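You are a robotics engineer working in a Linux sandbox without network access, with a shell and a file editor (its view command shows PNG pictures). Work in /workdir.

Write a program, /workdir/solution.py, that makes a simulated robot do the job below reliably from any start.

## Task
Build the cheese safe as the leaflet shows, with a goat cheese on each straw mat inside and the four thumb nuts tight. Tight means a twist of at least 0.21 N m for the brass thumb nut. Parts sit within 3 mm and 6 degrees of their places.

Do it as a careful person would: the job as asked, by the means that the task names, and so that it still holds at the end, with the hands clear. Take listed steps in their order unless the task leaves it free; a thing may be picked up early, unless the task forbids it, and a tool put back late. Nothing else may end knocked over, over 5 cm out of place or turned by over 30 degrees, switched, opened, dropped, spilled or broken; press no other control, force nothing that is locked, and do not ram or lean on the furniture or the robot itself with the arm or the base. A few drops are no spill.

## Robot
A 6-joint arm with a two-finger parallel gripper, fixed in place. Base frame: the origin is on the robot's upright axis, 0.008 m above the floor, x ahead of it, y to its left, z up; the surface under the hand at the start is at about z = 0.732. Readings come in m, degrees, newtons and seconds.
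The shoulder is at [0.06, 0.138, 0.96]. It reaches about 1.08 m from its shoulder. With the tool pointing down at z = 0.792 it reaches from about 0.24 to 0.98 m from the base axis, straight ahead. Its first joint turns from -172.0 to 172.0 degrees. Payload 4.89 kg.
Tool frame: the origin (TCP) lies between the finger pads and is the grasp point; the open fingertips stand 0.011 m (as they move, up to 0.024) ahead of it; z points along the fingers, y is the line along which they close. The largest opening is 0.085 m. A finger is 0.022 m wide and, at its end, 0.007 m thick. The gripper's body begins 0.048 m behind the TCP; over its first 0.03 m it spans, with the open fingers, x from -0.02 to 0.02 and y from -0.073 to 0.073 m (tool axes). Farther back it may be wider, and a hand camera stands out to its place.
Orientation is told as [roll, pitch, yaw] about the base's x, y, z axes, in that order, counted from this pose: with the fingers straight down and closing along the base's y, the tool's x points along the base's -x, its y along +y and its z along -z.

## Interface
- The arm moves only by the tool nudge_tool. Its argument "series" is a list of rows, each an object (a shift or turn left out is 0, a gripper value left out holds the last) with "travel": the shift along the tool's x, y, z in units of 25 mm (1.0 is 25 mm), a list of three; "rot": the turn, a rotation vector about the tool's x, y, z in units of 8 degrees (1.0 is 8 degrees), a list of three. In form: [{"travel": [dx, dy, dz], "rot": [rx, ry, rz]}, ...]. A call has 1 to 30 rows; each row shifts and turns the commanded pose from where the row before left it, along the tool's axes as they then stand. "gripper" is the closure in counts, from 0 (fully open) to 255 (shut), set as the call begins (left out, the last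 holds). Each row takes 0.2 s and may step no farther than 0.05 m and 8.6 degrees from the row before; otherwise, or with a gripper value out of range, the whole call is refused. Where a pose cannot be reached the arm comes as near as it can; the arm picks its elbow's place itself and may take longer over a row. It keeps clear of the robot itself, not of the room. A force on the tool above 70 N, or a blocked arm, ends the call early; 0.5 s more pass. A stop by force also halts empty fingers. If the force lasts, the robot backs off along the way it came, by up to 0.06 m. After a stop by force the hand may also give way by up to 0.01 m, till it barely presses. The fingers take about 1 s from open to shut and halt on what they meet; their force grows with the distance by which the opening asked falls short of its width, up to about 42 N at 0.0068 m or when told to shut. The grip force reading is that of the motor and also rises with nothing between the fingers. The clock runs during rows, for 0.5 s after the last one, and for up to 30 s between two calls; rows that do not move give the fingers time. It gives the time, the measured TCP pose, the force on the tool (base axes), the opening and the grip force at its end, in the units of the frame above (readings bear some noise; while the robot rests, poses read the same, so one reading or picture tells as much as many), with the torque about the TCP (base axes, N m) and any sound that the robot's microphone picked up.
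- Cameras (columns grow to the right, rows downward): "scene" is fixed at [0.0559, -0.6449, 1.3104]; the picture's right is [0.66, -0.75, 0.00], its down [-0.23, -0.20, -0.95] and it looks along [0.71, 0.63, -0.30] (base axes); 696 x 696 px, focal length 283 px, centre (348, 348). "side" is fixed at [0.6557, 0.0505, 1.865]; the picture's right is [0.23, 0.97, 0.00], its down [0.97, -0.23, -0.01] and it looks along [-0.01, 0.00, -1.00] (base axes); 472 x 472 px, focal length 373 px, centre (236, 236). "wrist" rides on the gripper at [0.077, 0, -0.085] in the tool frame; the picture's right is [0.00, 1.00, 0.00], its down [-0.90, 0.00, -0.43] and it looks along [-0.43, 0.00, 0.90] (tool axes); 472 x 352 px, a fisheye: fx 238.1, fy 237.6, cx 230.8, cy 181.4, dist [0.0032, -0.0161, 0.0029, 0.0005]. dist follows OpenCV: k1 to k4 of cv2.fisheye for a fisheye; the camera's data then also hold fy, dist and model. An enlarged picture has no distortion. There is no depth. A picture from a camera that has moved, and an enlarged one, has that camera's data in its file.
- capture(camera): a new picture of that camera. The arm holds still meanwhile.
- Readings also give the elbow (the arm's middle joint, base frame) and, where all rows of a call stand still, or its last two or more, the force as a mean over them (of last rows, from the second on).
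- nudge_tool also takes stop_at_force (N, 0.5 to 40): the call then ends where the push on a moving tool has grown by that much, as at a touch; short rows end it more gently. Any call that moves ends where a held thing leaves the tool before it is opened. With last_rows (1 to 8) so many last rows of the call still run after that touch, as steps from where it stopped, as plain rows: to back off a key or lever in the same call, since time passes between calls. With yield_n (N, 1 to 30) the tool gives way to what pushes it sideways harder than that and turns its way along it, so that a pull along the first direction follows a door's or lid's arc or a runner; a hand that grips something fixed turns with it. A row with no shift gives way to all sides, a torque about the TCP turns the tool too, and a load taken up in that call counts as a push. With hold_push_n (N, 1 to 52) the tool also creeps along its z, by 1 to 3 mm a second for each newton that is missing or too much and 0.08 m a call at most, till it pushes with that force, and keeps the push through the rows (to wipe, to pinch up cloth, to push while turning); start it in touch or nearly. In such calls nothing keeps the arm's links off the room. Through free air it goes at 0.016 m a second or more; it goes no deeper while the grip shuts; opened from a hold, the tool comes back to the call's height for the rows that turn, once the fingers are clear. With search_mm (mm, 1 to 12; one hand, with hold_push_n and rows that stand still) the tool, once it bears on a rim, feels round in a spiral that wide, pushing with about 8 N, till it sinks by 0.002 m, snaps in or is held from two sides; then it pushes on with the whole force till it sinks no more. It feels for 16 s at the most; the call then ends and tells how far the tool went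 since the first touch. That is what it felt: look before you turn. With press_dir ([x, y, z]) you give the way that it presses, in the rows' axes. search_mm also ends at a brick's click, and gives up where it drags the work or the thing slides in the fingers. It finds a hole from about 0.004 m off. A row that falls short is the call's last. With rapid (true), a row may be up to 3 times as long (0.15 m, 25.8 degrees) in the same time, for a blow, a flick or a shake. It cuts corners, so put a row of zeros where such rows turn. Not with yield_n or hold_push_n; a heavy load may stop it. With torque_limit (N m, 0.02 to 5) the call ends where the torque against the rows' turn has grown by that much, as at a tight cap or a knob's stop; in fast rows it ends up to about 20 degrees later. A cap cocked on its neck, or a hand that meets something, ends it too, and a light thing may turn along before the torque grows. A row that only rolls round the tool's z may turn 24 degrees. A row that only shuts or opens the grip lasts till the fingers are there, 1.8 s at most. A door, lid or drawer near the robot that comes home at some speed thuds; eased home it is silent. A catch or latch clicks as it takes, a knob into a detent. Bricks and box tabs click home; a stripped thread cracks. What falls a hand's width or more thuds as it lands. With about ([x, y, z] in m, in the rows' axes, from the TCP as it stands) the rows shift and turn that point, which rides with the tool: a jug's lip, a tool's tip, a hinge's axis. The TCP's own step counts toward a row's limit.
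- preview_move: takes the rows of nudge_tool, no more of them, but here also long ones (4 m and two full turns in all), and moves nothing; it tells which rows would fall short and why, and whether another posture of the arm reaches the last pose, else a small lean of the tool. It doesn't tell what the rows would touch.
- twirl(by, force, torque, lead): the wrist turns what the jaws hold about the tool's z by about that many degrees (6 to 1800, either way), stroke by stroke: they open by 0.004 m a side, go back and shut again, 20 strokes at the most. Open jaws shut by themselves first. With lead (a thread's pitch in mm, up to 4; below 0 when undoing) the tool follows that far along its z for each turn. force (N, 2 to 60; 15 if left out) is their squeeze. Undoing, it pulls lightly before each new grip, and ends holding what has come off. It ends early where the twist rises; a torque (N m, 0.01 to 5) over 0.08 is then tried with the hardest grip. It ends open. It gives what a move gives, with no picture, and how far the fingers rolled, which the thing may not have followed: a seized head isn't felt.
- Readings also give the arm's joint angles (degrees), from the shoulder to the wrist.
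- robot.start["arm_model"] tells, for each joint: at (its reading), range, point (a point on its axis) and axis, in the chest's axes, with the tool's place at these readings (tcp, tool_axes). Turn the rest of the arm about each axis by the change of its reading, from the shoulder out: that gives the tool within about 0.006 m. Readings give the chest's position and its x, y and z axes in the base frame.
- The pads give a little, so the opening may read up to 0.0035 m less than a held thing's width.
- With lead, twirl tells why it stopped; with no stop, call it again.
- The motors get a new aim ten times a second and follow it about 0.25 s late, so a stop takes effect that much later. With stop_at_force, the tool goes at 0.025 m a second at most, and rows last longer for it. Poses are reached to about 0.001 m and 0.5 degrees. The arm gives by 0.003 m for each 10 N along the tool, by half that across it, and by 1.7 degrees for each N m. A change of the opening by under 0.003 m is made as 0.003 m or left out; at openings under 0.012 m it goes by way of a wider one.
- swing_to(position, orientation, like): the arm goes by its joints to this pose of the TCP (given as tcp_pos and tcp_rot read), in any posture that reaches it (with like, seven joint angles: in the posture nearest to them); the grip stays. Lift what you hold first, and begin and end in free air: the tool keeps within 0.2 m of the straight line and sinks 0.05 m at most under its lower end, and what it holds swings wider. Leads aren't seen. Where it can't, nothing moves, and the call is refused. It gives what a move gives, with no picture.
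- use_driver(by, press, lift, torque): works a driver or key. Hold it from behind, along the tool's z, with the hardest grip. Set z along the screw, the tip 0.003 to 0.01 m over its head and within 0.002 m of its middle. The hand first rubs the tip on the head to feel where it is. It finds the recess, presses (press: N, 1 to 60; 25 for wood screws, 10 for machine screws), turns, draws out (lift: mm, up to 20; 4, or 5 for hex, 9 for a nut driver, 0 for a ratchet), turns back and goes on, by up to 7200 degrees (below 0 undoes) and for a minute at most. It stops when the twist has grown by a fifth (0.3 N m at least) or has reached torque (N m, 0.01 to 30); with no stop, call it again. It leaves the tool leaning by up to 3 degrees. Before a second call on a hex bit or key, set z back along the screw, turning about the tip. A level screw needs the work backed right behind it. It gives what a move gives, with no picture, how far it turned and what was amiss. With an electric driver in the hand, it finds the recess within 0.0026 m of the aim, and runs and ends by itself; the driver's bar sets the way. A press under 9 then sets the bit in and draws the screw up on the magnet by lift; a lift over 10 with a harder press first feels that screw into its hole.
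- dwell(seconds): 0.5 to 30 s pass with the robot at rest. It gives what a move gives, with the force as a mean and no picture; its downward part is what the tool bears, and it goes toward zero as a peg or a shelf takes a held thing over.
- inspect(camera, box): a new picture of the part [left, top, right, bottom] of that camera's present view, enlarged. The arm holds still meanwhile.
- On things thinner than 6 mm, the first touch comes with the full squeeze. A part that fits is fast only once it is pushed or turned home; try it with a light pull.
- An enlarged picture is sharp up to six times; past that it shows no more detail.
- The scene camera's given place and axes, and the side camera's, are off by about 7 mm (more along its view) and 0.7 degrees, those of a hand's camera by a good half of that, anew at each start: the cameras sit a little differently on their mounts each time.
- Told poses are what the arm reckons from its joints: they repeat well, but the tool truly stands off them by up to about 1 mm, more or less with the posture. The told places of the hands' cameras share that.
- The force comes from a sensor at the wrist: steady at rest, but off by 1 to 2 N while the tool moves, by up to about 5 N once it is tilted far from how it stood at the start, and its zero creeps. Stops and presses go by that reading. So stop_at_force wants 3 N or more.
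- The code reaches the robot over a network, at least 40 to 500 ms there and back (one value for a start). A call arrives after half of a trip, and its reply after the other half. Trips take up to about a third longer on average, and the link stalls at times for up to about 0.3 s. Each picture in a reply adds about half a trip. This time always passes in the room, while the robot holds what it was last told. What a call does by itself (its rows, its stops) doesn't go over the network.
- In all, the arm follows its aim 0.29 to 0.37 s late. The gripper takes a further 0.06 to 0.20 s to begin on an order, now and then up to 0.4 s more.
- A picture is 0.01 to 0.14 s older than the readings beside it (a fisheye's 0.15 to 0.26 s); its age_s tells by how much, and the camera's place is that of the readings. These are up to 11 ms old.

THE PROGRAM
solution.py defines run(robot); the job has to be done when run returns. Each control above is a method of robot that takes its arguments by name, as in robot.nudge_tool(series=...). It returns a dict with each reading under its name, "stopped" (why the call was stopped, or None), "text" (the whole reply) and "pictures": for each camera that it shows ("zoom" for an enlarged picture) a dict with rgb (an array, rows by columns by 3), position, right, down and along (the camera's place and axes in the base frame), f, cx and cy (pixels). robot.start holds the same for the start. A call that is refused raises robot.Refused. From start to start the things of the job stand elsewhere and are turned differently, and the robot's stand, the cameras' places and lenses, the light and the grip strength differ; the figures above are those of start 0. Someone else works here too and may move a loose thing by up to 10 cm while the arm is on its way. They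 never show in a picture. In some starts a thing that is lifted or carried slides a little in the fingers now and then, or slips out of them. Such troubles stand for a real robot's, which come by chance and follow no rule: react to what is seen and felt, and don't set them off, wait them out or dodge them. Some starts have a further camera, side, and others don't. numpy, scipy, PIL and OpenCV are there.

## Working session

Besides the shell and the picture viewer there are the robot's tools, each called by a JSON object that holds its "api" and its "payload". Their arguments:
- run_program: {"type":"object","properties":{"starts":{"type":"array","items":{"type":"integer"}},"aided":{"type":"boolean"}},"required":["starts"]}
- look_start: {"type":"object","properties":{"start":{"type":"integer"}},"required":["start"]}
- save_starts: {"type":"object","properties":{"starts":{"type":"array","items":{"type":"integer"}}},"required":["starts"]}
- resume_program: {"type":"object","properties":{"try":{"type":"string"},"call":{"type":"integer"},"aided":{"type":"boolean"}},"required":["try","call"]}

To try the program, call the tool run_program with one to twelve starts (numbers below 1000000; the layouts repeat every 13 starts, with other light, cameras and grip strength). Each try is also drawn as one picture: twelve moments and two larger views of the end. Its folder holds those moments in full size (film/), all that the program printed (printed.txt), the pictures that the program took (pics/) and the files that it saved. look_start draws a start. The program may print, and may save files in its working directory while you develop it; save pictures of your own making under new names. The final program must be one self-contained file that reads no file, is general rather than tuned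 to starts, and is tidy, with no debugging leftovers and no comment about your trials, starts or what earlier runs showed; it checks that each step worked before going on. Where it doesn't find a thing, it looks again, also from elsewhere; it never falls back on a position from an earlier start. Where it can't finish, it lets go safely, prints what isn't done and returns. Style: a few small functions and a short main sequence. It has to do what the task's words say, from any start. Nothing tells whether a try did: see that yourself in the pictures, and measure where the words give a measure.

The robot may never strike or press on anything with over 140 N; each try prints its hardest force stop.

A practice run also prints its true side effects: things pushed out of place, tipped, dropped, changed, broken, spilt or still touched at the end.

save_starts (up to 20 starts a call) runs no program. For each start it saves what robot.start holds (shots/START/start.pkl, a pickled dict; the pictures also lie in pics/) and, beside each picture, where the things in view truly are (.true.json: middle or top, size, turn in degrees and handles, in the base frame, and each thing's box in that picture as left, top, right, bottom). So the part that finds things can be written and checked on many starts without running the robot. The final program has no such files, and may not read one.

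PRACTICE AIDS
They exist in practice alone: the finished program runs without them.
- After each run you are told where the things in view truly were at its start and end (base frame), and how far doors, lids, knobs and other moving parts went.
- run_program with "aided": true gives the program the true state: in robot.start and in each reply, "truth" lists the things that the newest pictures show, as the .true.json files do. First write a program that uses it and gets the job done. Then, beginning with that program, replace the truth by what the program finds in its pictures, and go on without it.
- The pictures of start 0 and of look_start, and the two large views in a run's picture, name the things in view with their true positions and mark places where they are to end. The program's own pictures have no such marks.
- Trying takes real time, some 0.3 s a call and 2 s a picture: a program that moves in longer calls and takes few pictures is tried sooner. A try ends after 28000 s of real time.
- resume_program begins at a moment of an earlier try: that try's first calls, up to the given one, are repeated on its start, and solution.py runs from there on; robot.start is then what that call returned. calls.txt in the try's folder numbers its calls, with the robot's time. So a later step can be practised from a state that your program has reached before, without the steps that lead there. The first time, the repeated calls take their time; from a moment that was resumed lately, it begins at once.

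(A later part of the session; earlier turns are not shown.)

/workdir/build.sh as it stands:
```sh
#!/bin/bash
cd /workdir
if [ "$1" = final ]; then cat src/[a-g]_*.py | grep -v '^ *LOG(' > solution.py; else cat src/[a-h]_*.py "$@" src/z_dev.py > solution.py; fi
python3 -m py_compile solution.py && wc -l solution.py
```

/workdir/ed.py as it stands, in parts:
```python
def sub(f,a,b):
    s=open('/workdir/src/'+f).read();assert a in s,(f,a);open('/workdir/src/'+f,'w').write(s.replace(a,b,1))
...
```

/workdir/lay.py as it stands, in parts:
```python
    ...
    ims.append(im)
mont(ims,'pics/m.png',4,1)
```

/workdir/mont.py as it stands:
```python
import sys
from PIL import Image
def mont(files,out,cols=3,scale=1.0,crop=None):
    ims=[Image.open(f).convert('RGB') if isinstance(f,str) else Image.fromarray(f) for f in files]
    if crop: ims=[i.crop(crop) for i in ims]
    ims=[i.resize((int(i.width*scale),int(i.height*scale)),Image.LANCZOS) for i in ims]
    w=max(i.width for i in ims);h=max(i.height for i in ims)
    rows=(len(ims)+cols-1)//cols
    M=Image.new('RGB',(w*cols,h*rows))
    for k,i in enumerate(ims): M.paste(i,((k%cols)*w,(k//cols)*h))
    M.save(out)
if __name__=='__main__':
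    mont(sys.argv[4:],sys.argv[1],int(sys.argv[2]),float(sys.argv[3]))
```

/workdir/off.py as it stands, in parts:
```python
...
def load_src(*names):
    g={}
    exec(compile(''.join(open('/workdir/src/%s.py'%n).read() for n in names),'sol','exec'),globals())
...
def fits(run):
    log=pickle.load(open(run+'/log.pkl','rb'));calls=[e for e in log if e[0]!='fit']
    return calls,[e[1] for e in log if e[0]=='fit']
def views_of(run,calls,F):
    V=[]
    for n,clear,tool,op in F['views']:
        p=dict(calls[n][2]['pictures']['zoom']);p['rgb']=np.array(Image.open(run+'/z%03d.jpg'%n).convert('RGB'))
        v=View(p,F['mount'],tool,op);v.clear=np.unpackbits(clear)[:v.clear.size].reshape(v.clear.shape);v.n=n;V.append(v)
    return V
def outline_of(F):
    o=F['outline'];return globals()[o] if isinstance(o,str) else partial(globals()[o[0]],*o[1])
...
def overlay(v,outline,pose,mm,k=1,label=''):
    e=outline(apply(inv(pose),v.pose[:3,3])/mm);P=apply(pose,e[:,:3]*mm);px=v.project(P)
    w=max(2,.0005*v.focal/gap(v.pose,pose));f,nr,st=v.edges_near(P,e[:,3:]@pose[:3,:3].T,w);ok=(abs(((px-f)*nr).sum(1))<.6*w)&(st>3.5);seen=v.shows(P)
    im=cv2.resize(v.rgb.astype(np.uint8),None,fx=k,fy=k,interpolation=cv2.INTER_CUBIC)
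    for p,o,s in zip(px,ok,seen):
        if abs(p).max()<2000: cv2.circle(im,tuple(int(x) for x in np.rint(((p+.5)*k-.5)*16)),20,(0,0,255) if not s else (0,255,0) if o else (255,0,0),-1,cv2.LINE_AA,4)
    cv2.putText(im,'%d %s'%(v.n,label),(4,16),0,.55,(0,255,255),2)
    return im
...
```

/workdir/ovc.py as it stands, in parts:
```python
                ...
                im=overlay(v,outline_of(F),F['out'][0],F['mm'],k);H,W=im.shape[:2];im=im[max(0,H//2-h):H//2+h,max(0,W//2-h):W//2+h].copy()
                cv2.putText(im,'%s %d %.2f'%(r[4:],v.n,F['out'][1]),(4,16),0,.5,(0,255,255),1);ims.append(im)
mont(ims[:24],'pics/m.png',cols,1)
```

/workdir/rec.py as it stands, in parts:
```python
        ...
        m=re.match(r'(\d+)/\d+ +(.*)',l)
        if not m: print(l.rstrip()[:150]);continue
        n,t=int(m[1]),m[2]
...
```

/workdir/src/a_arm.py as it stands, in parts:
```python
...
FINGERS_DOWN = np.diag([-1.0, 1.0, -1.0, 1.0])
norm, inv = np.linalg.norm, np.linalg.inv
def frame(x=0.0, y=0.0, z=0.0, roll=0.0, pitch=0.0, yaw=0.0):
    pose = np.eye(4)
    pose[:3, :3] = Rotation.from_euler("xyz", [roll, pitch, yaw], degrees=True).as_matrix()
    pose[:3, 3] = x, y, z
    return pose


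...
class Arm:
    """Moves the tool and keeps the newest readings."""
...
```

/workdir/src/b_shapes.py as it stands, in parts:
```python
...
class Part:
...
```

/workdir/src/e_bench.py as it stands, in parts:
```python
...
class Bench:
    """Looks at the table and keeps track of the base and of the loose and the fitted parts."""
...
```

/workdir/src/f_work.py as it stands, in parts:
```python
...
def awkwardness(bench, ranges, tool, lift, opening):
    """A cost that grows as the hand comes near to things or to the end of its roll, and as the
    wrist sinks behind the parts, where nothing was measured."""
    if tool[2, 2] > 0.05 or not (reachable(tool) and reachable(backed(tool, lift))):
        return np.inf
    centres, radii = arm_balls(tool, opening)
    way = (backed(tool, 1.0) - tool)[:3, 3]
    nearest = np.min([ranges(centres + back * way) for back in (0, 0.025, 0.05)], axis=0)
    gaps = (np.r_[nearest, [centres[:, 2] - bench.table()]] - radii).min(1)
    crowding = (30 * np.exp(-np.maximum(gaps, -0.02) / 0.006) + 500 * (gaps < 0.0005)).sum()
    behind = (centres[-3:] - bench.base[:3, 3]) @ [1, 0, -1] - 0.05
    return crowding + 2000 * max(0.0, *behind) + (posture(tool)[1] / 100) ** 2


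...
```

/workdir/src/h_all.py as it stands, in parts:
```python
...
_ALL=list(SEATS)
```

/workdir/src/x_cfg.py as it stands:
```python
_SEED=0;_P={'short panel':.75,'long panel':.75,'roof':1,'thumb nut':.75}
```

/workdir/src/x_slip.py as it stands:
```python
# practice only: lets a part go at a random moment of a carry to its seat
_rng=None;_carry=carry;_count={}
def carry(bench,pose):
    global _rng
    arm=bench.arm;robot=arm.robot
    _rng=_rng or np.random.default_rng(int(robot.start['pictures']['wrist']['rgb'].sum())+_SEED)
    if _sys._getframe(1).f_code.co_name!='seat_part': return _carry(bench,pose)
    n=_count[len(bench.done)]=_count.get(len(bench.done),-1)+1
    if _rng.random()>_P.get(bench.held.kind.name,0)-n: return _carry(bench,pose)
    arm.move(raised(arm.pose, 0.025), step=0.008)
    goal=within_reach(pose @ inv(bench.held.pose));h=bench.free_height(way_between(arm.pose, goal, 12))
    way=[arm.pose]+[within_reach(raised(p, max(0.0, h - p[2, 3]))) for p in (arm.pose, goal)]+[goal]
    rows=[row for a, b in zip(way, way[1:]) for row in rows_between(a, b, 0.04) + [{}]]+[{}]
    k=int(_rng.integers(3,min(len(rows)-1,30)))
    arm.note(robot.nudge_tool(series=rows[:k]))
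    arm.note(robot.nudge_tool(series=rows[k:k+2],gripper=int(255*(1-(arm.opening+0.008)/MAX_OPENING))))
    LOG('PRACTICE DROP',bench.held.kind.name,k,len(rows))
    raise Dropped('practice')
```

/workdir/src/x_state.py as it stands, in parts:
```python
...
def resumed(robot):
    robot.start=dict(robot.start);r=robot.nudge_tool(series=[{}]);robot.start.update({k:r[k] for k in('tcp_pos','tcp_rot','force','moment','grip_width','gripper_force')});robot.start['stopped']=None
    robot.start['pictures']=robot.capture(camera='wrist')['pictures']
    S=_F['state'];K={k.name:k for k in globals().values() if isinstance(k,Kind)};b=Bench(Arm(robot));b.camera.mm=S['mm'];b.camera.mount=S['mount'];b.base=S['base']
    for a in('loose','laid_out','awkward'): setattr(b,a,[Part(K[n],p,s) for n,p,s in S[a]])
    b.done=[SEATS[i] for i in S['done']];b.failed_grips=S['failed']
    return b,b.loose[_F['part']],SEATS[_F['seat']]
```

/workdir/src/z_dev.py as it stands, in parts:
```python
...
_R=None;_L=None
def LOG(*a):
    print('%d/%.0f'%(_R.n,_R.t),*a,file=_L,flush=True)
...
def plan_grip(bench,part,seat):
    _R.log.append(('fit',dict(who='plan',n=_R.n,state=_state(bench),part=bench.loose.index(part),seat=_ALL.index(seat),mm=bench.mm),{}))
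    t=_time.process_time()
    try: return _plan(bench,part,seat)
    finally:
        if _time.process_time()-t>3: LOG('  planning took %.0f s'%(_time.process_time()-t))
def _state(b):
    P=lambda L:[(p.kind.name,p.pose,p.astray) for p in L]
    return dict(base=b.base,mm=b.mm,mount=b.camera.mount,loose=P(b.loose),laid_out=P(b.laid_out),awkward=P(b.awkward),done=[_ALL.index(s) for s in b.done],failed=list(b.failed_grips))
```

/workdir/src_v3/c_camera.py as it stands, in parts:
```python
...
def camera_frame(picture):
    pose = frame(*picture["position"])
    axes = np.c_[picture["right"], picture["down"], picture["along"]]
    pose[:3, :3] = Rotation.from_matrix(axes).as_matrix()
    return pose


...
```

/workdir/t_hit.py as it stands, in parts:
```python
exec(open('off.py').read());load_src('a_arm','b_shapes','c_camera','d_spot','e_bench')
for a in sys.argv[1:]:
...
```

```bash
cd /workdir && python3 - <<'EOF'
from ed import *
sub('z_dev.py','part=bench.loose.index(part),','part=(part.kind.name,part.pose,part.astray),')
EOF
cat >> src/z_dev.py <<'EOF'
_fill=fill
def fill(bench,seat):
    _R.log.append(('fit',dict(who='fill',n=_R.n,state=_state(bench),mm=bench.mm),{}));LOG('fill',seat.kind.name,len(bench.done))
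    return _fill(bench,seat)
EOF
cat > mkres.py <<'EOF'
# usage: mkres.py run:callno ...  -> src/x_state.py ; run() then continues the build from the recorded state
exec(open('off.py').read());import base64,zlib
S=[]
for a in sys.argv[1:]:
    r,n=a.split(':');calls,FS=fits('runs/'+r);F=[F for F in FS if 'state' in F and F['n']<=int(n)][-1]
    rep=[c[2] for c in calls[:F['n']+1] if 'tcp_pos' in c[2]][-1];w=dict(calls[0][2]['pictures']['wrist']);
    S.append((rep['tcp_pos'],F['state'],calls[0][2].get('first',{k:calls[0][2][k] for k in('tcp_pos','tcp_rot','pictures')})));print(r,'resume at call',F['n'],F['who'],len(F['state']['done']))
open('src/x_state.py','w').write('''
import base64 as _b,zlib as _z,pickle as _p
_STATES=_p.loads(_z.decompress(_b.b64decode(%r)))
def run(robot):
    pos,S,first=min(_STATES,key=lambda s:norm(np.subtract(s[0],robot.start['tcp_pos'])))
    LOG('resumed',pos,robot.start['tcp_pos']);robot.log[0][2]['first']=first
    lens=dict(first['pictures']['wrist'],rgb=np.ones((352,472,3)));robot.start.setdefault('pictures',{})['wrist']=lens;robot.log[0][2]['pictures']['wrist']=first['pictures']['wrist']
    if 'tcp_pos' not in robot.start or 'grip_width' not in robot.start: robot.start.update({k:v for k,v in robot.dwell(seconds=0.5).items() if k!='pictures'})
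    b=Bench(Arm(robot));b.camera.on_tool=inv(frame(*first['tcp_pos'],*first['tcp_rot'])@FINGERS_DOWN)@camera_frame(lens)
    K={k.name:k for k in globals().values() if isinstance(k,Kind)};b.camera.mm=S['mm'];b.camera.mount=S['mount'];b.base=S['base']
    for a in('loose','laid_out','awkward'): setattr(b,a,[Part(K[n],p,s) for n,p,s in S[a]])
    b.done=[_ALL[i] for i in S['done']];b.failed_grips=S['failed']
    try: globals().get('_after',build)(b)
    except Trouble as t: print('Giving up',t)
    print('done',len(b.done))
'''%base64.b64encode(zlib.compress(pickle.dumps(S))))
EOF
python3 rec.py '026*' | cut -c1-160; head -5 runs/026_start0/calls.txt; sed -n 250,270p runs/026_start0/calls.txt | cut -c1-100
```

```text
== 026_start0
217 DROP short panel 17 22
235 examine short panel (769 149 733|110 0 -87) 0.75 TRUE [818, 152, 751] yaw -87.0 tilt 110
255 plan 482 (809 209 764|-138 20 -177) (51 0 70|0 90 0) 17 (644 172 785|13 -90 0)
262 levered 0.0056 [1.9 0. 0.8] TRUE [805, 132, 787] yaw -69.0 tilt 109
268 put (-3 0 -1|0 0 0) F[ 0. -0.1 -0.5] TRUE [699, 185, 786] yaw -16.0 tilt 91
268 Traceback (most recent call last):
  File "solution.py", line 1580, in run
    try: _run(_R)
         ~~~~^^^^
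  File "solution.py", line 1516, in run
    build(bench)
    ~~~~~^^^^^^^
  File "solution.py", line 1499, in build
    fill(bench, seat)
    ~~~~^^^^^^^^^^^^^
  File "solution.py", line 1442, in fill
    if not fetch(bench, part, seat):
           ~~~~~^^^^^^^^^^^^^^^^^^^
  File "solution.py", line 1271, in fetch
    grip, stopover = plan_grip(bench, part, seat)
                     ~~~~~~~~~^^^^^^^^^^^^^^^^^^^
  File "solution.py", line 1596, in plan_grip
    _R.log.append(('fit',dict(who='plan',n=_R.n,state=_state(bench),part=bench.loose.index(part),seat=_ALL.index(seat),mm=bench.mm),{}))
                                                                         ~~~~~~~~~~~~~~~~~^^^^^^
ValueError: Part(kind=Kind(name='short panel', outline=functools.partial(<function panel_outline at 0x7f56fb59bd80>, 114.5), size=(114.5, 6, 109.0), s
       [ 0.00418527,  0.97451213, -0.22429578,  0.17231937],
       [ 0.99998602, -0.00335349,  0.00408925,  0.78224157],
       [ 0.        ,  0.        ,  0.        ,  1.        ]]), astray=True) is not in list

== 026_start1
220 DROP short panel 15 17
238 examine short panel (694 180 760|180 0 -13) 0.78 TRUE [696, 181, 816] yaw 167.0 tilt 0
254 plan 1 (690 182 869|-180 0 167) (-5 0 -1|180 0 180) 6 False
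398 DROP long panel 5 18
416 examine long panel (879 47 745|-90 0 154) 0.84 TRUE [904, 97, 746] yaw 154.0 tilt 90
436 TROUBLE the long panel cannot be reached long panel (946 95 971|180 2 178)
456 examine long panel (879 47 745|-90 0 154) 0.91 TRUE [904, 97, 746] yaw 154.0 tilt 90
456 plan 986 (903 39 762|150 0 154) (26 0 16|180 0 180) 26 (496 200 853|0 0 -73)
461 down False (0 1 -12|0 0 0) [1.5 0.5 1.7]
461 TROUBLE the fingers met something beside the long panel long panel (901 34 773|151 0 154)
479 examine long panel (879 47 745|-90 0 154) 0.92 TRUE [904, 97, 746] yaw 154.0 tilt 90
479 plan 1011 (932 24 762|150 0 154) (58 0 16|180 0 180) 26 (496 200 853|0 0 -73)
484 down False (0 0 -13|0 0 0) [1.5 0.1 2.5]
484 TROUBLE the fingers met something beside the long panel long panel (930 19 773|150 0 154)
502 examine long panel (879 47 745|-90 0 154) 0.88 TRUE [904, 97, 746] yaw 154.0 tilt 90
502 plan 1021 (857 61 762|150 0 154) (-26 0 16|180 0 180) 26 (496 200 853|0 0 -73)
507 down False (0 1 -13|0 0 0) [1.7 0.7 2.2]
507 TROUBLE the fingers met something beside the long panel long panel (854 56 774|150 0 154)
525 examine long panel (879 47 745|-90 0 154) 0.89 TRUE [904, 97, 746] yaw 154.0 tilt 90
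525 plan 1034 (898 27 757|125 0 154) (26 0 16|180 0 180) 13 (496 200 853|0 0 -73)
530 down False (0 1 -21|0 0 0) [2. 1.2 2.6]
530 TROUBLE the fingers met something beside the long panel long panel (890 12 770|125 0 154)
548 examine long panel (879 47 745|-90 0 154) 0.89 TRUE [904, 97, 746] yaw 154.0 tilt 90
548 plan 1044 (926 13 757|125 0 154) (58 0 16|180 0 180) 13 (496 200 853|0 0 -73)
553 down False (-1 1 -22|0 0 0) [2.4 1.1 3.2]
553 TROUBLE the fingers met something beside the long panel long panel (920 -3 771|125 0 154)
571 examine long panel (879 47 745|-90 0 154) 0.91 TRUE [904, 97, 746] yaw 154.0 tilt 90
571 plan 1052 (903 39 762|150 0 154) (26 0 16|180 0 180) 26 (496 200 853|0 0 -73)
576 down False (0 0 -12|0 0 0) [1. 0.4 2. ]
576 TROUBLE the fingers met something beside the long panel long panel (901 33 773|150 0 154)
594 examine long panel (879 47 745|-90 0 154) 0.89 TRUE [904, 97, 746] yaw 154.0 tilt 90
594 plan 1072 (932 25 762|150 0 154) (58 0 16|180 0 180) 26 (496 200 853|0 0 -73)
599 down False (0 0 -13|0 0 0) [1. 0.6 2.2]
599 TROUBLE the fingers met something beside the long panel long panel (929 19 773|150 0 154)
617 examine long panel (879 47 745|-90 0 154) 0.89 TRUE [904, 97, 746] yaw 154.0 tilt 90
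617 plan 1091 (857 61 762|150 0 154) (-26 0 16|180 0 180) 26 (496 200 853|0 0 -73)
622 down False (0 1 -13|0 0 0) [1.3 0.2 2.2]
622 TROUBLE the fingers met something beside the long panel long panel (854 56 773|150 0 154)
640 examine long panel (879 47 745|-90 0 154) 0.85 TRUE [904, 97, 746] yaw 154.0 tilt 90
640 plan 1097 (898 27 757|125 0 154) (26 0 16|180 0 180) 13 (496 200 853|0 0 -73)
645 down False (-1 1 -22|0 0 0) [2. 1.3 3.6]
645 TROUBLE the fingers met something beside the long panel long panel (891 11 770|125 0 154)
663 examine long panel (879 47 745|-90 0 154) 0.86 TRUE [904, 97, 746] yaw 154.0 tilt 90
663 plan 1119 (903 39 762|150 0 154) (26 0 16|180 0 180) 26 (496 200 853|0 0 -73)
668 down False (0 1 -12|0 0 0) [1.2 0.6 1.7]
668 TROUBLE the fingers met something beside the long panel long panel (901 34 773|150 0 154)
== 026_start3
40 TROUBLE the cheese is not as it seemed cheese (336 170 811|-180 0 -180)
289 DROP short panel 3 23
307 examine short panel (587 685 799|179 -85 107) 0.95 TRUE [603, 630, 804] yaw 106.0 tilt 95
335 plan 203 (683 515 866|-176 0 -72) (20 0 64|0 90 0) 6 (428 454 853|0 0 118)
342 levered 0.0065 [-1. -1.3 0.2] TRUE [605, 632, 804] yaw 108.0 tilt 95
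348 put (0 1 1|0 0 0) F[-1.9 -0.9 2.6] TRUE [603, 377, 815] yaw -175.0 tilt 0
348 Traceback (most recent call last):
  File "solution.py", line 1580, in run
    try: _run(_R)
         ~~~~^^^^
  File "solution.py", line 1516, in run
    build(bench)
    ~~~~~^^^^^^^
  File "solution.py", line 1499, in build
    fill(bench, seat)
    ~~~~^^^^^^^^^^^^^
  File "solution.py", line 1442, in fill
    if not fetch(bench, part, seat):
           ~~~~~^^^^^^^^^^^^^^^^^^^
  File "solution.py", line 1271, in fetch
    grip, stopover = plan_grip(bench, part, seat)
                     ~~~~~~~~~^^^^^^^^^^^^^^^^^^^
  File "solution.py", line 1596, in plan_grip
    _R.log.append(('fit',dict(who='plan',n=_R.n,state=_state(bench),part=bench.loose.index(part),seat=_ALL.index(seat),mm=bench.mm),{}))
                                                                         ~~~~~~~~~~~~~~~~~^^^^^^
ValueError: Part(kind=Kind(name='short panel', outline=functools.partial(<function panel_outline at 0x7f0dceb9fd80>, 114.5), size=(114.5, 6, 109.0), s
         4.27320392e-01],
       [ 8.87005444e-01, -4.61748641e-01,  3.08776383e-03,
         4.53375259e-01],
       [-3.49060357e-03, -1.82769246e-05,  9.99993908e-01,
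         8.54022566e-01],
       [ 0.00000000e+00,  0.00000000e+00,  0.00000000e+00,
         1.00000000e+00]]), astray=True) is not in list

== 026_start6
40 TROUBLE the cheese is not as it seemed cheese (446 -236 811|180 0 61)
266 DROP short panel 12 22
284 examine short panel (584 44 766|109 -17 -64) 0.80 TRUE [631, 73, 784] yaw 116.0 tilt 107
300 plan 251 (690 53 824|163 0 -107) (-42 0 47|180 -45 180) 32 (564 310 855|0 0 49)
307 levered 0.0235 [-3.6 0.9 3.4] TRUE [624, 75, 790] yaw 113.0 tilt 111
313 put (0 -2 1|0 0 0) F[ 0.3 -0.5 3.3] TRUE [565, 310, 799] yaw 48.0 tilt 179
313 Traceback (most recent call last):
  File "solution.py", line 1580, in run
    try: _run(_R)
         ~~~~^^^^
  File "solution.py", line 1516, in run
    build(bench)
    ~~~~~^^^^^^^
  File "solution.py", line 1499, in build
    fill(bench, seat)
    ~~~~^^^^^^^^^^^^^
  File "solution.py", line 1442, in fill
    if not fetch(bench, part, seat):
           ~~~~~^^^^^^^^^^^^^^^^^^^
  File "solution.py", line 1271, in fetch
    grip, stopover = plan_grip(bench, part, seat)
                     ~~~~~~~~~^^^^^^^^^^^^^^^^^^^
  File "solution.py", line 1596, in plan_grip
    _R.log.append(('fit',dict(who='plan',n=_R.n,state=_state(bench),part=bench.loose.index(part),seat=_ALL.index(seat),mm=bench.mm),{}))
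                                                                         ~~~~~~~~~~~~~~~~~^^^^^^
ValueError: Part(kind=Kind(name='short panel', outline=functools.partial(<function panel_outline at 0x7f7cb0797d80>, 114.5), size=(114.5, 6, 109.0), s
       [ 0.74776119,  0.66396483, -0.00197794,  0.30920275],
       [ 0.00818039, -0.00623399,  0.99994711,  0.85617567],
       [ 0.        ,  0.        ,  0.        ,  1.        ]]), astray=True) is not in list

1 2.8 s nudge_tool
2 3.0 s inspect
3 7.8 s nudge_tool
4 8.0 s inspect
5 12.6 s nudge_tool
250 549.1 s nudge_tool
251 549.3 s inspect
252 552.3 s nudge_tool
253 552.4 s inspect
254 555.2 s nudge_tool
255 555.4 s inspect
256 557.5 s inspect
257 558.6 s nudge_tool
258 562.5 s nudge_tool
259 564.0 s nudge_tool
260 568.4 s nudge_tool
261 569.9 s nudge_tool
262 574.4 s nudge_tool
263 576.5 s nudge_tool
264 581.3 s nudge_tool
265 581.5 s inspect
266 581.7 s inspect
267 583.3 s nudge_tool
268 590.1 s nudge_tool
```

```bash
cd /workdir && python3 - <<'EOF'
from ed import *
sub('f_work.py','''    crowding = (30 * np.exp(-np.maximum(gaps, -0.02) / 0.006) + 500 * (gaps < 0.0005)).sum()
''','''    if gaps[-1] < -0.002:
        return np.inf
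    crowding = (30 * np.exp(-np.maximum(gaps, -0.02) / 0.006) + 500 * (gaps < 0.0005)).sum()
''')
EOF
python3 mkres.py 026_start0:255 026_start3:335 026_start6:300; ./build.sh src/x_slip.py src/x_cfg.py src/x_state.py; python3 rec.py '026_start[36]' 30 60 -v | cut -c1-200
```

```text
026_start0 resume at call 255 plan 6
026_start3 resume at call 335 plan 7
026_start6 resume at call 300 plan 7
1624 solution.py
== 026_start3
32 sight rod (-0.0 0.2 0.1|-0.0 -0.0 -0.0) 0.99 
34 sight rod (-0.1 0.1 0.1|-0.0 -0.0 -0.0) 0.99 
34 track (611 290 759|0.0 0.0 95)
36 plan 7 (337 170 771|-180 0.0 -180) (-0.0 0.0 -3.0|180 0.0 180) 52 False
40 take cheese (336 170 774|-0.0 0.0 0.1) (-0.6 -0.5 0.9|-0.0 0.0 -0.1) 0.50 0.02 TRUE [400, 116, 757] yaw -41.0 tilt 0
40 TROUBLE the cheese is not as it seemed cheese (336 170 811|-180 -0.2 -180)
44 sight rod (-0.1 -0.0 -0.1|-0.0 -0.0 0.0) 0.99 
46 sight rod (-0.1 -0.1 -0.2|-0.0 -0.0 0.0) 1.00 
46 track (611 290 759|0.0 0.0 95)
48 plan 8 (455 42 771|-180 -0.0 -179) (-0.0 0.0 -3.0|180 0.0 180) 52 False
52 take cheese (455 42 774|-0.0 -0.0 9.7) (-0.1 -0.0 -0.1|-0.0 -0.0 9.1) 0.99 0.98 TRUE [455, 42, 757] yaw 120.0 tilt 0
54 down True (0.4 -0.2 0.5|0.0 0.0 -0.3) [-0.6 0.3 -0.2]
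55 shut 0.052 0.0523 4.5 [-0.6 -0.2 0.4]
59 in hand (0.1 -0.5 0.6|-0.2 -1.3 0.2) 0.89
  File "solution.py", line 1580, in run
    try: _run(_R)
         ~~~~^^^^
  File "solution.py", line 1516, in run
    build(bench)
    ~~~~~^^^^^^^
  File "solution.py", line 1499, in build
    fill(bench, seat)
    ~~~~^^^^^^^^^^^^^
  File "solution.py", line 1442, in fill
    if not fetch(bench, part, seat):
           ~~~~~^^^^^^^^^^^^^^^^^^^
  File "solution.py", line 1271, in fetch
    grip, stopover = plan_grip(bench, part, seat)
                     ~~~~~~~~~^^^^^^^^^^^^^^^^^^^
  File "solution.py", line 1596, in plan_grip
    _R.log.append(('fit',dict(who='plan',n=_R.n,state=_state(bench),part=bench.loose.index(part),seat=_ALL.index(seat),mm=bench.mm),{}))
                                                                         ~~~~~~~~~~~~~~~~~^^^^^^
ValueError: Part(kind=Kind(name='short panel', outline=functools.partial(<function panel_outline at 0x7f0dceb9fd80>, 114.5), size=(114.5, 6, 109.0), s
         4.27320392e-01],
       [ 8.87005444e-01, -4.61748641e-01,  3.08776383e-03,
         4.53375259e-01],
       [-3.49060357e-03, -1.82769246e-05,  9.99993908e-01,
         8.54022566e-01],
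       [ 0.00000000e+00,  0.00000000e+00,  0.00000000e+00,
         1.00000000e+00]]), astray=True) is not in list

== 026_start6
32 sight rod (-0.0 -0.1 -0.0|0.0 -0.0 0.0) 0.99 
34 sight rod (-0.2 -0.3 -0.1|0.0 -0.0 0.0) 1.00 
34 track (677 60 760|0.1 0.1 76)
36 plan 8 (447 -235 772|-180 0.0 61) (-0.0 0.0 -3.1|180 0.0 180) 53 False
40 take cheese (447 -235 776|-0.0 0.0 1.1) (-0.1 -0.0 1.1|-0.0 0.0 0.1) 0.50 0.00 TRUE [409, -195, 758] yaw -151.0 tilt 0
40 TROUBLE the cheese is not as it seemed cheese (446 -236 811|180 0.0 61)
44 sight rod (-0.1 0.4 -0.2|-0.0 -0.0 0.0) 1.00 
46 sight rod (-0.1 0.2 -0.1|-0.0 -0.0 0.0) 0.99 
46 track (676 60 760|0.1 0.1 76)
48 plan 7 (864 35 772|-180 -0.0 -179) (-0.0 0.0 -3.1|180 0.0 180) 53 False
52 take cheese (864 35 775|-0.0 -0.0 3.9) (-0.2 -0.2 -0.3|-0.0 -0.0 3.1) 0.96 0.98 TRUE [864, 35, 758] yaw 144.0 tilt 0
54 down True (0.1 -0.4 -0.0|0.1 -0.1 -0.1) [0. 0.1 0.6]
55 shut 0.0525 0.0527 3.8 [-0.1 0.2 0.6]
59 in hand (0.0 -0.7 0.6|-0.0 -1.6 0.5) 0.87
  File "solution.py", line 1580, in run
    try: _run(_R)
         ~~~~^^^^
  File "solution.py", line 1516, in run
    build(bench)
    ~~~~~^^^^^^^
  File "solution.py", line 1499, in build
    fill(bench, seat)
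    ~~~~^^^^^^^^^^^^^
  File "solution.py", line 1442, in fill
    if not fetch(bench, part, seat):
           ~~~~~^^^^^^^^^^^^^^^^^^^
  File "solution.py", line 1271, in fetch
    grip, stopover = plan_grip(bench, part, seat)
                     ~~~~~~~~~^^^^^^^^^^^^^^^^^^^
  File "solution.py", line 1596, in plan_grip
    _R.log.append(('fit',dict(who='plan',n=_R.n,state=_state(bench),part=bench.loose.index(part),seat=_ALL.index(seat),mm=bench.mm),{}))
                                                                         ~~~~~~~~~~~~~~~~~^^^^^^
ValueError: Part(kind=Kind(name='short panel', outline=functools.partial(<function panel_outline at 0x7f7cb0797d80>, 114.5), size=(114.5, 6, 109.0), s
       [ 0.74776119,  0.66396483, -0.00197794,  0.30920275],
       [ 0.00818039, -0.00623399,  0.99994711,  0.85617567],
       [ 0.        ,  0.        ,  0.        ,  1.        ]]), astray=True) is not in list
```

{"api": "resume_program", "payload": {"try": "026_start0", "call": 255, "aided": true}}

```text
start 0: the program ran to its end; ended at 2917 s after 840 calls; force stops 0; side effects: none; picture: runs/027_start0/film.png
truly, at the start (base frame, m): grooved post middle [0.694, 0.184, 0.783], turned -77.0 degrees; grooved post middle [0.644, 0.23, 0.783], turned 15.0 degrees; grooved post middle [0.799, 0.265, 0.783], turned 162.0 degrees; grooved post middle [0.674, 0.327, 0.783], turned 65.0 degrees; short mesh panel middle [0.853, 0.19, 0.79], turned -87.0 degrees; short mesh panel middle [0.893, 0.192, 0.79], turned -87.0 degrees; long mesh panel middle [0.932, 0.194, 0.79], turned -87.0 degrees; long mesh panel middle [0.971, 0.196, 0.79], turned -87.0 degrees; round goat cheese middle [0.657, -0.241, 0.754], turned 119.0 degrees; round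 goat cheese middle [0.531, -0.236, 0.746], turned -97.0 degrees; cheese safe roof middle [0.834, -0.308, 0.75], turned 170.0 degrees; brass thumb nut middle [0.515, -0.056, 0.739], turned 79.0 degrees; brass thumb nut middle [0.597, 0.088, 0.739], turned 79.0 degrees; brass thumb nut middle [0.952, -0.068, 0.739], turned 68.0 degrees; brass thumb nut middle [0.959, 0.062, 0.739], turned -148.0 degrees; cheese safe base middle [0.793, -0.016, 0.8], turned -103.0 degrees
truly, at the end (base frame, m): grooved post middle [0.716, -0.081, 0.8], turned -12.0 degrees; grooved post middle [0.751, 0.074, 0.8], turned -101.0 degrees; grooved post middle [0.87, 0.048, 0.8], turned 167.0 degrees; grooved post middle [0.835, -0.107, 0.8], turned 80.0 degrees; short mesh panel middle [0.73, -0.021, 0.799], turned -103.0 degrees; short mesh panel middle [0.776, -0.094, 0.799], turned 167.0 degrees; long mesh panel middle [0.762, 0.252, 0.734], turned 90.0 degrees; long mesh panel middle [0.852, -0.029, 0.799], turned 77.0 degrees; round goat cheese middle [0.785, -0.051, 0.763], turned -133.0 degrees; round goat cheese middle [0.801, 0.018, 0.763], turned -84.0 degrees; cheese safe roof middle [0.794, -0.016, 0.87], turned -102.0 degrees; brass thumb nut middle [0.751, 0.074, 0.868], turned -24.0 degrees; brass thumb nut middle [0.717, -0.081, 0.868], turned -122.0 degrees; brass thumb nut middle [0.86, -0.137, 0.744], turned -155.0 degrees; brass thumb nut middle [0.835, -0.107, 0.868], turned -54.0 degrees; panel stand middle [0.908, 0.193, 0.744], turned -87.0 degrees
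Trying again: practice.
Trying again: practice.
Trying again: the long panel cannot be reached.
Trying again: practice.
Trying again: practice.
Trying again: practice.
Trying again: practice.
Trying again: practice.
Giving up no loose thumb nut is to be seen
done 14
```

```bash
cd /workdir && sed -i 's/    if not m: print(l.rstrip()\[:150\]);continue/    if not m:\n        if len(A)<3 and re.match(r"\\w+Error",l): print(l.rstrip()[:150])\n        continue/' rec.py; python3 rec.py '027*' | cut -c1-160
```

```text
  File "/workdir/rec.py", line 9
    if len(A)<3 and re.match(r"\w+Error",l): print(l.rstrip()[:150])
    ^^
IndentationError: expected an indented block after 'if' statement on line 8
```

```bash
cd /workdir && python3 - <<'EOF'
s=open('rec.py').read()
s=s.replace('''        if len(A)<3 and re.match(r"\\w+Error",l): print(l.rstrip()[:150])
        continue''','''            if len(A)<3 and re.match(r"\\w+Error",l): print(l.rstrip()[:150])
            continue''')
open('rec.py','w').write(s)
EOF
python3 rec.py '027*' | cut -c1-160
```

```text
== 027_start0
16 examine short panel (769 149 733|110 0 -87) 0.78 TRUE [818, 152, 751] yaw -87.0 tilt 110
16 plan 481 (809 208 765|-138 20 -178) (-51 0 70|0 -90 0) 17 (743 195 785|-13 90 0)
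23 levered 0.0056 [1.5 0.8 1.4] TRUE [804, 131, 787] yaw -69.0 tilt 109
29 put (-1 0 0|0 0 0) F[-0.3 0.7 1. ] TRUE [695, 185, 785] yaw 159.0 tilt 90
29 plan 171 (663 177 843|-180 0 -167) (20 0 58|0 90 0) 6 (586 -150 833|0 0 -120)
39 put (0 0 -1|0 1 0) F[-4.2 -0.8 1. ] TRUE [585, -151, 782] yaw 60.0 tilt 0
39 plan 1 (588 -146 832|180 -1 60) (-5 0 0|-180 0 -180) 6 False
45 DROP short panel 7 23
63 examine short panel (601 -60 734|100 0 -102) 0.68 TRUE [651, -71, 743] yaw 78.0 tilt 80
79 plan 270 (688 -137 763|-132 -8 33) (38 0 49|180 45 180) 16 (586 -150 833|0 0 -120)
86 levered 0.0056 [-0.4 1.9 -0.5] TRUE [637, -57, 782] yaw 67.0 tilt 55
92 put (0 0 -2|0 0 0) F[-2.2 -0.8 0.2] TRUE [585, -152, 783] yaw 60.0 tilt 0
92 plan 1 (588 -146 831|-180 0 60) (-5 0 0|180 0 180) 6 False
166 DROP long panel 9 17
184 examine long panel (773 -94 850|6 -1 -12) 0.59 TRUE [967, 196, 790] yaw -87.0 tilt 0
192 examine long panel (809 64 748|-177 0 -13) 0.64 TRUE [762, 252, 734] yaw 90.0 tilt 90
216 plan 26 (785 64 850|177 0 167) (-24 0 0|180 0 180) 6 False
265 examine long panel (812 252 733|90 0 90) 0.78 TRUE [762, 252, 734] yaw 90.0 tilt 90
265 TROUBLE the long panel cannot be reached long panel (831 270 945|-179 -6 -170)
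288 DROP long panel 11 16
306 examine long panel (854 -53 905|3 46 -99) 0.88 TRUE [864, -17, 871] yaw -99.0 tilt 46
338 plan 25 (857 -36 921|177 -46 81) (-24 0 0|-180 0 -180) 6 False
384 DROP roof 15 21
402 examine roof (798 -57 872|-2 8 64) 0.96 TRUE [799, -56, 882] yaw -116.0 tilt 8
410 plan 205 (799 -53 902|-178 -8 -116) (0 0 30|-180 0 -180) 13 (833 -308 740|0 0 -10)
422 put (1 0 -1|0 0 0) F[1.1 1.5 0. ] TRUE [834, -307, 750] yaw 170.0 tilt 0
444 examine roof (833 -307 740|0 0 -10) 0.93 TRUE [835, -307, 750] yaw 170.0 tilt 0
444 plan 4 (833 -307 770|180 0 170) (0 0 30|180 0 180) 13 False
478 DROP thumb nut 11 16
496 examine thumb nut (635 31 743|1 -1 0) 0.65 TRUE [636, 31, 739] yaw -167.0 tilt 180
530 plan 36 (635 31 759|-180 0 126) (0 0 17|180 0 180) 24 False
565 DROP thumb nut 3 15
583 examine thumb nut (594 87 747|0 -1 150) 0.87 TRUE [595, 87, 739] yaw 53.0 tilt 0
593 plan 28 (594 87 765|180 -1 147) (0 0 17|180 0 180) 24 False
629 DROP thumb nut 12 19
695 examine thumb nut (1042 -270 722|-48 -45 -141) 0.44 TRUE [860, -137, 744] yaw -155.0 tilt 90
727 examine thumb nut (702 -45 739|177 87 -16) 0.34 TRUE [717, -81, 868] yaw -122.0 tilt 0
743 examine thumb nut (986 183 745|68 -25 102) 0.33 TRUE [751, 74, 868] yaw -24.0 tilt 180
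```

```bash
cd /workdir && cat > t_ex.py <<'EOF'
# usage: t_ex.py run:n crop scale  -> overlays of the final examine fit
exec(open('off.py').read());load_src('a_arm','b_shapes','c_camera','d_spot')
from mont import mont
h,k=int(sys.argv[1]),float(sys.argv[2]);ims=[]
for a in sys.argv[3:]:
    r,sel=a.split(':');run='runs/'+r;calls,FS=fits(run)
    for n in sel.split(','):
        L=[F for F in FS if 'views' in F and F['n']==int(n)];F=L[-1]
        print(r,n,sorted({('%.2f'%f['out'][1],int(np.degrees(np.arccos(f['out'][0][2,2])))) for f in L},reverse=True)[:8])
        for v in views_of(run,calls,F):
            im=overlay(v,outline_of(F),F['out'][0],F['mm'],k);H,W=im.shape[:2];im=im[max(0,H//2-h):H//2+h,max(0,W//2-h):W//2+h].copy()
            cv2.putText(im,'%s %d %.2f'%(r[4:],v.n,F['out'][1]),(4,16),0,.5,(0,255,255),1);ims.append(im)
mont(ims[:24],'pics/m.png',4,1)
EOF
python3 t_ex.py 160 1.2 027_start0:496,530,583; python3 rec.py '027*' 629 700 -v | cut -c1-200 | grep -v 'sight\|track'
```

```text
027_start0 496 [('0.68', 1), ('0.67', 2), ('0.67', 1), ('0.66', 2), ('0.66', 0), ('0.65', 2), ('0.65', 1), ('0.65', 0)]
027_start0 530 [('0.74', 0), ('0.73', 0), ('0.72', 0), ('0.71', 0), ('0.64', 179), ('0.35', 50), ('0.32', 51), ('0.32', 50)]
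027_start0 583 [('0.88', 0), ('0.87', 0), ('0.86', 0), ('0.46', 179), ('0.30', 52), ('0.29', 51), ('0.29', 50), ('0.26', 51)]
== 027_start0
629 [nudge_tool] ['heard: thud']
629 DROP thumb nut 12 19
629 TROUBLE practice thumb nut (846 -103 940|180 0.1 174)
639 fallen thumb nut ['0.43', '0.40', '0.38', '0.37', '0.37'] ['(782 -40 882|89 -60 -98)', '(955 58 756|38 -40 9.8)', '(718 -85 885|11.2 -52 93)']
639 candidate (783 -38 878|98 -60 -110) 0.51
639 candidate (955 58 757|45 -42 5.1) 0.47
639 candidate (717 -85 883|13.7 -50 95) 0.48
639 fill thumb nut 13
643 plan 33 (958 62 759|180 0.0 -120) (-0.0 0.0 12.9|180 0.0 180) 24 False
647 take thumb nut (959 62 746|0.0 -0.0 0.0) (0.6 -0.2 -0.9|0.0 -0.0 0.0) 0.65 1.00 TRUE [959, 62, 739] yaw -148.0 tilt 0
649 down True (0.1 0.4 0.1|0.2 0.2 -0.4) [ 0. -0.1 0.2]
650 shut 0.0245 0.0237 42.3 [ 0.1 -0.5 0.6]
654 in hand (0.1 -0.5 -0.5|-0.1 -0.6 -0.4) 0.94
657 line (0.3 -0.3 13.9|-0.0 -0.0 -0.1) F[ 0.6 -0.9 -0.5] TRUE [836, -107, 883] yaw 138.0 tilt 0
658 [nudge_tool] STOP ['stopped in row 9: force']
658 lower (0.1 -0.2 4.6|-0.0 -0.0 -0.1) F[ 0.2 -0.4 0.4] TRUE [835, -107, 873] yaw 138.0 tilt 0
659 twirl 0.3 ['fingers rolled: 1060.0', 'strokes: 7'] (835 -107 891|-180 0.6 7.2) TRUE [835, -107, 871] yaw 159.0 tilt 0
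660 twirl 0.3 ['fingers rolled: 900.0', 'strokes: 6'] (835 -107 889|-180 0.5 7.5) TRUE [835, -107, 868] yaw -21.0 tilt 0
661 twirl 0.3 ['fingers rolled: 36.0', 'strokes: 2', 'stopped: the twist at the wrist rose to the torque asked for'] (834 -107 890|180 -0.7 -158) TRUE [835, -107, 868] yaw -5
665 fill thumb nut 14
687 fallen thumb nut ['0.43', '0.42', '0.42', '0.41', '0.40'] ['(1026 -267 753|-49 -44 -143)', '(859 -139 737|180 -23 -171)', '(1036 -244 749|-53 35 -86)']
687 candidate (1032 -266 742|-46 -44 -142) 0.65
695 examine thumb nut (1042 -270 722|-48 -45 -141) 0.44 TRUE [860, -137, 744] yaw -155.0 tilt 90
695 candidate (857 -142 740|-176 -30 -170) 0.51
695 candidate (1040 -243 742|-52 34 -84) 0.64
```

View /workdir/pics/m.png

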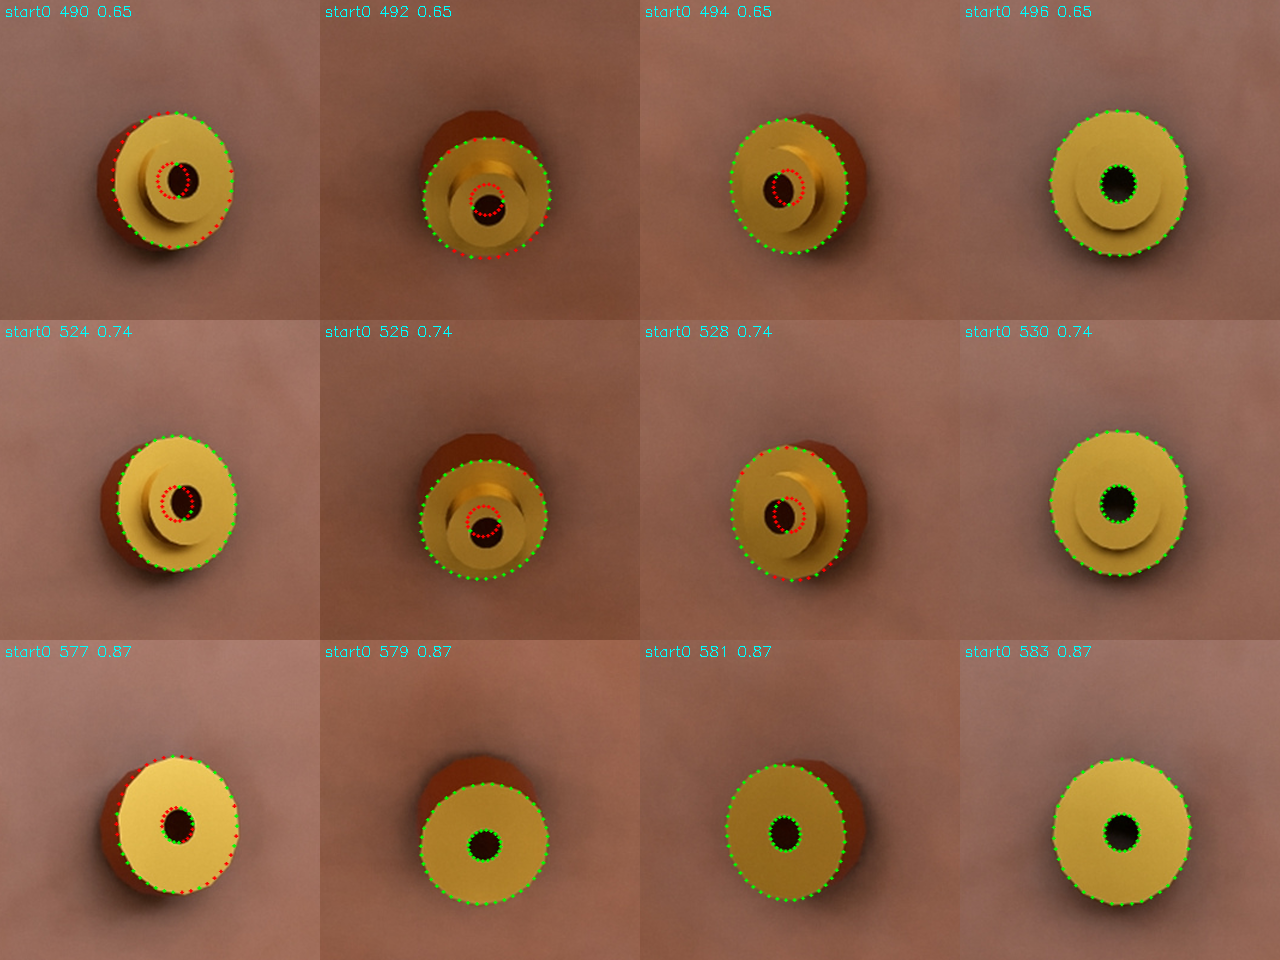

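```bash
cd /workdir && cat mont.py; python3 - <<'EOF'
from PIL import Image
import numpy as np,glob
from mont import mont
ims=[np.array(Image.open('runs/027_start0/z%03d.jpg'%n)) for n in (633,635,637,639,681,683,685,687)]
print([i.shape for i in ims])
mont(ims,'pics/m.png',4,.55)
EOF
```

```text
import sys
from PIL import Image
def mont(files,out,cols=3,scale=1.0,crop=None):
    ims=[Image.open(f).convert('RGB') if isinstance(f,str) else Image.fromarray(f) for f in files]
    if crop: ims=[i.crop(crop) for i in ims]
    ims=[i.resize((int(i.width*scale),int(i.height*scale)),Image.LANCZOS) for i in ims]
    w=max(i.width for i in ims);h=max(i.height for i in ims)
    rows=(len(ims)+cols-1)//cols
    M=Image.new('RGB',(w*cols,h*rows))
    for k,i in enumerate(ims): M.paste(i,((k%cols)*w,(k//cols)*h))
    M.save(out)
if __name__=='__main__':
    mont(sys.argv[4:],sys.argv[1],int(sys.argv[2]),float(sys.argv[3]))
[(472, 472, 3), (472, 472, 3), (472, 472, 3), (472, 472, 3), (472, 472, 3), (472, 472, 3), (472, 472, 3), (472, 472, 3)]
```

View /workdir/pics/m.png

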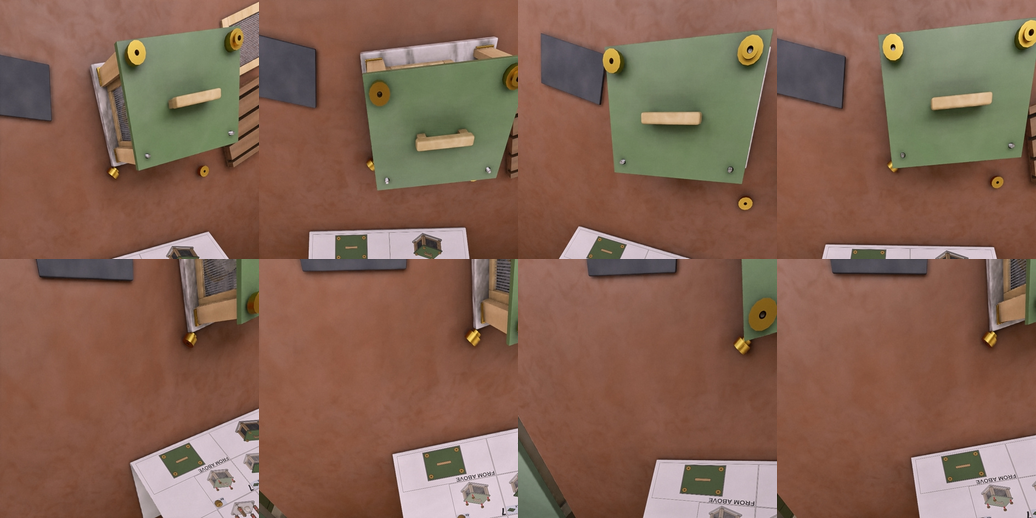

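```bash
cd /workdir && ls shots | tr '\n' ' '; python3 - <<'EOF'
from PIL import Image
import numpy as np,glob
from scipy import ndimage
from mont import mont
ims=[]
for s in range(13):
    fs=sorted(glob.glob('runs/*_start%d/z026.jpg'%s))
    fs=[f for f in fs if '027' not in f]
    if not fs: print('none',s);continue
    im=np.array(Image.open(fs[-1]));f=ndimage.gaussian_filter(im.astype(float),(1,1,0));y=(f[...,1]-f[...,2])/(f[...,1]+f[...,2]+40)
    ims+= [im,np.dstack([np.clip(y*450,0,255).astype(np.uint8)]*3)]
mont(ims,'pics/m.png',6,.45)
EOF
```

```text
0 1 10 100 101 102 103 11 12 13 14 15 2 22 26 3 35 4 5 6 7 8 9 
```

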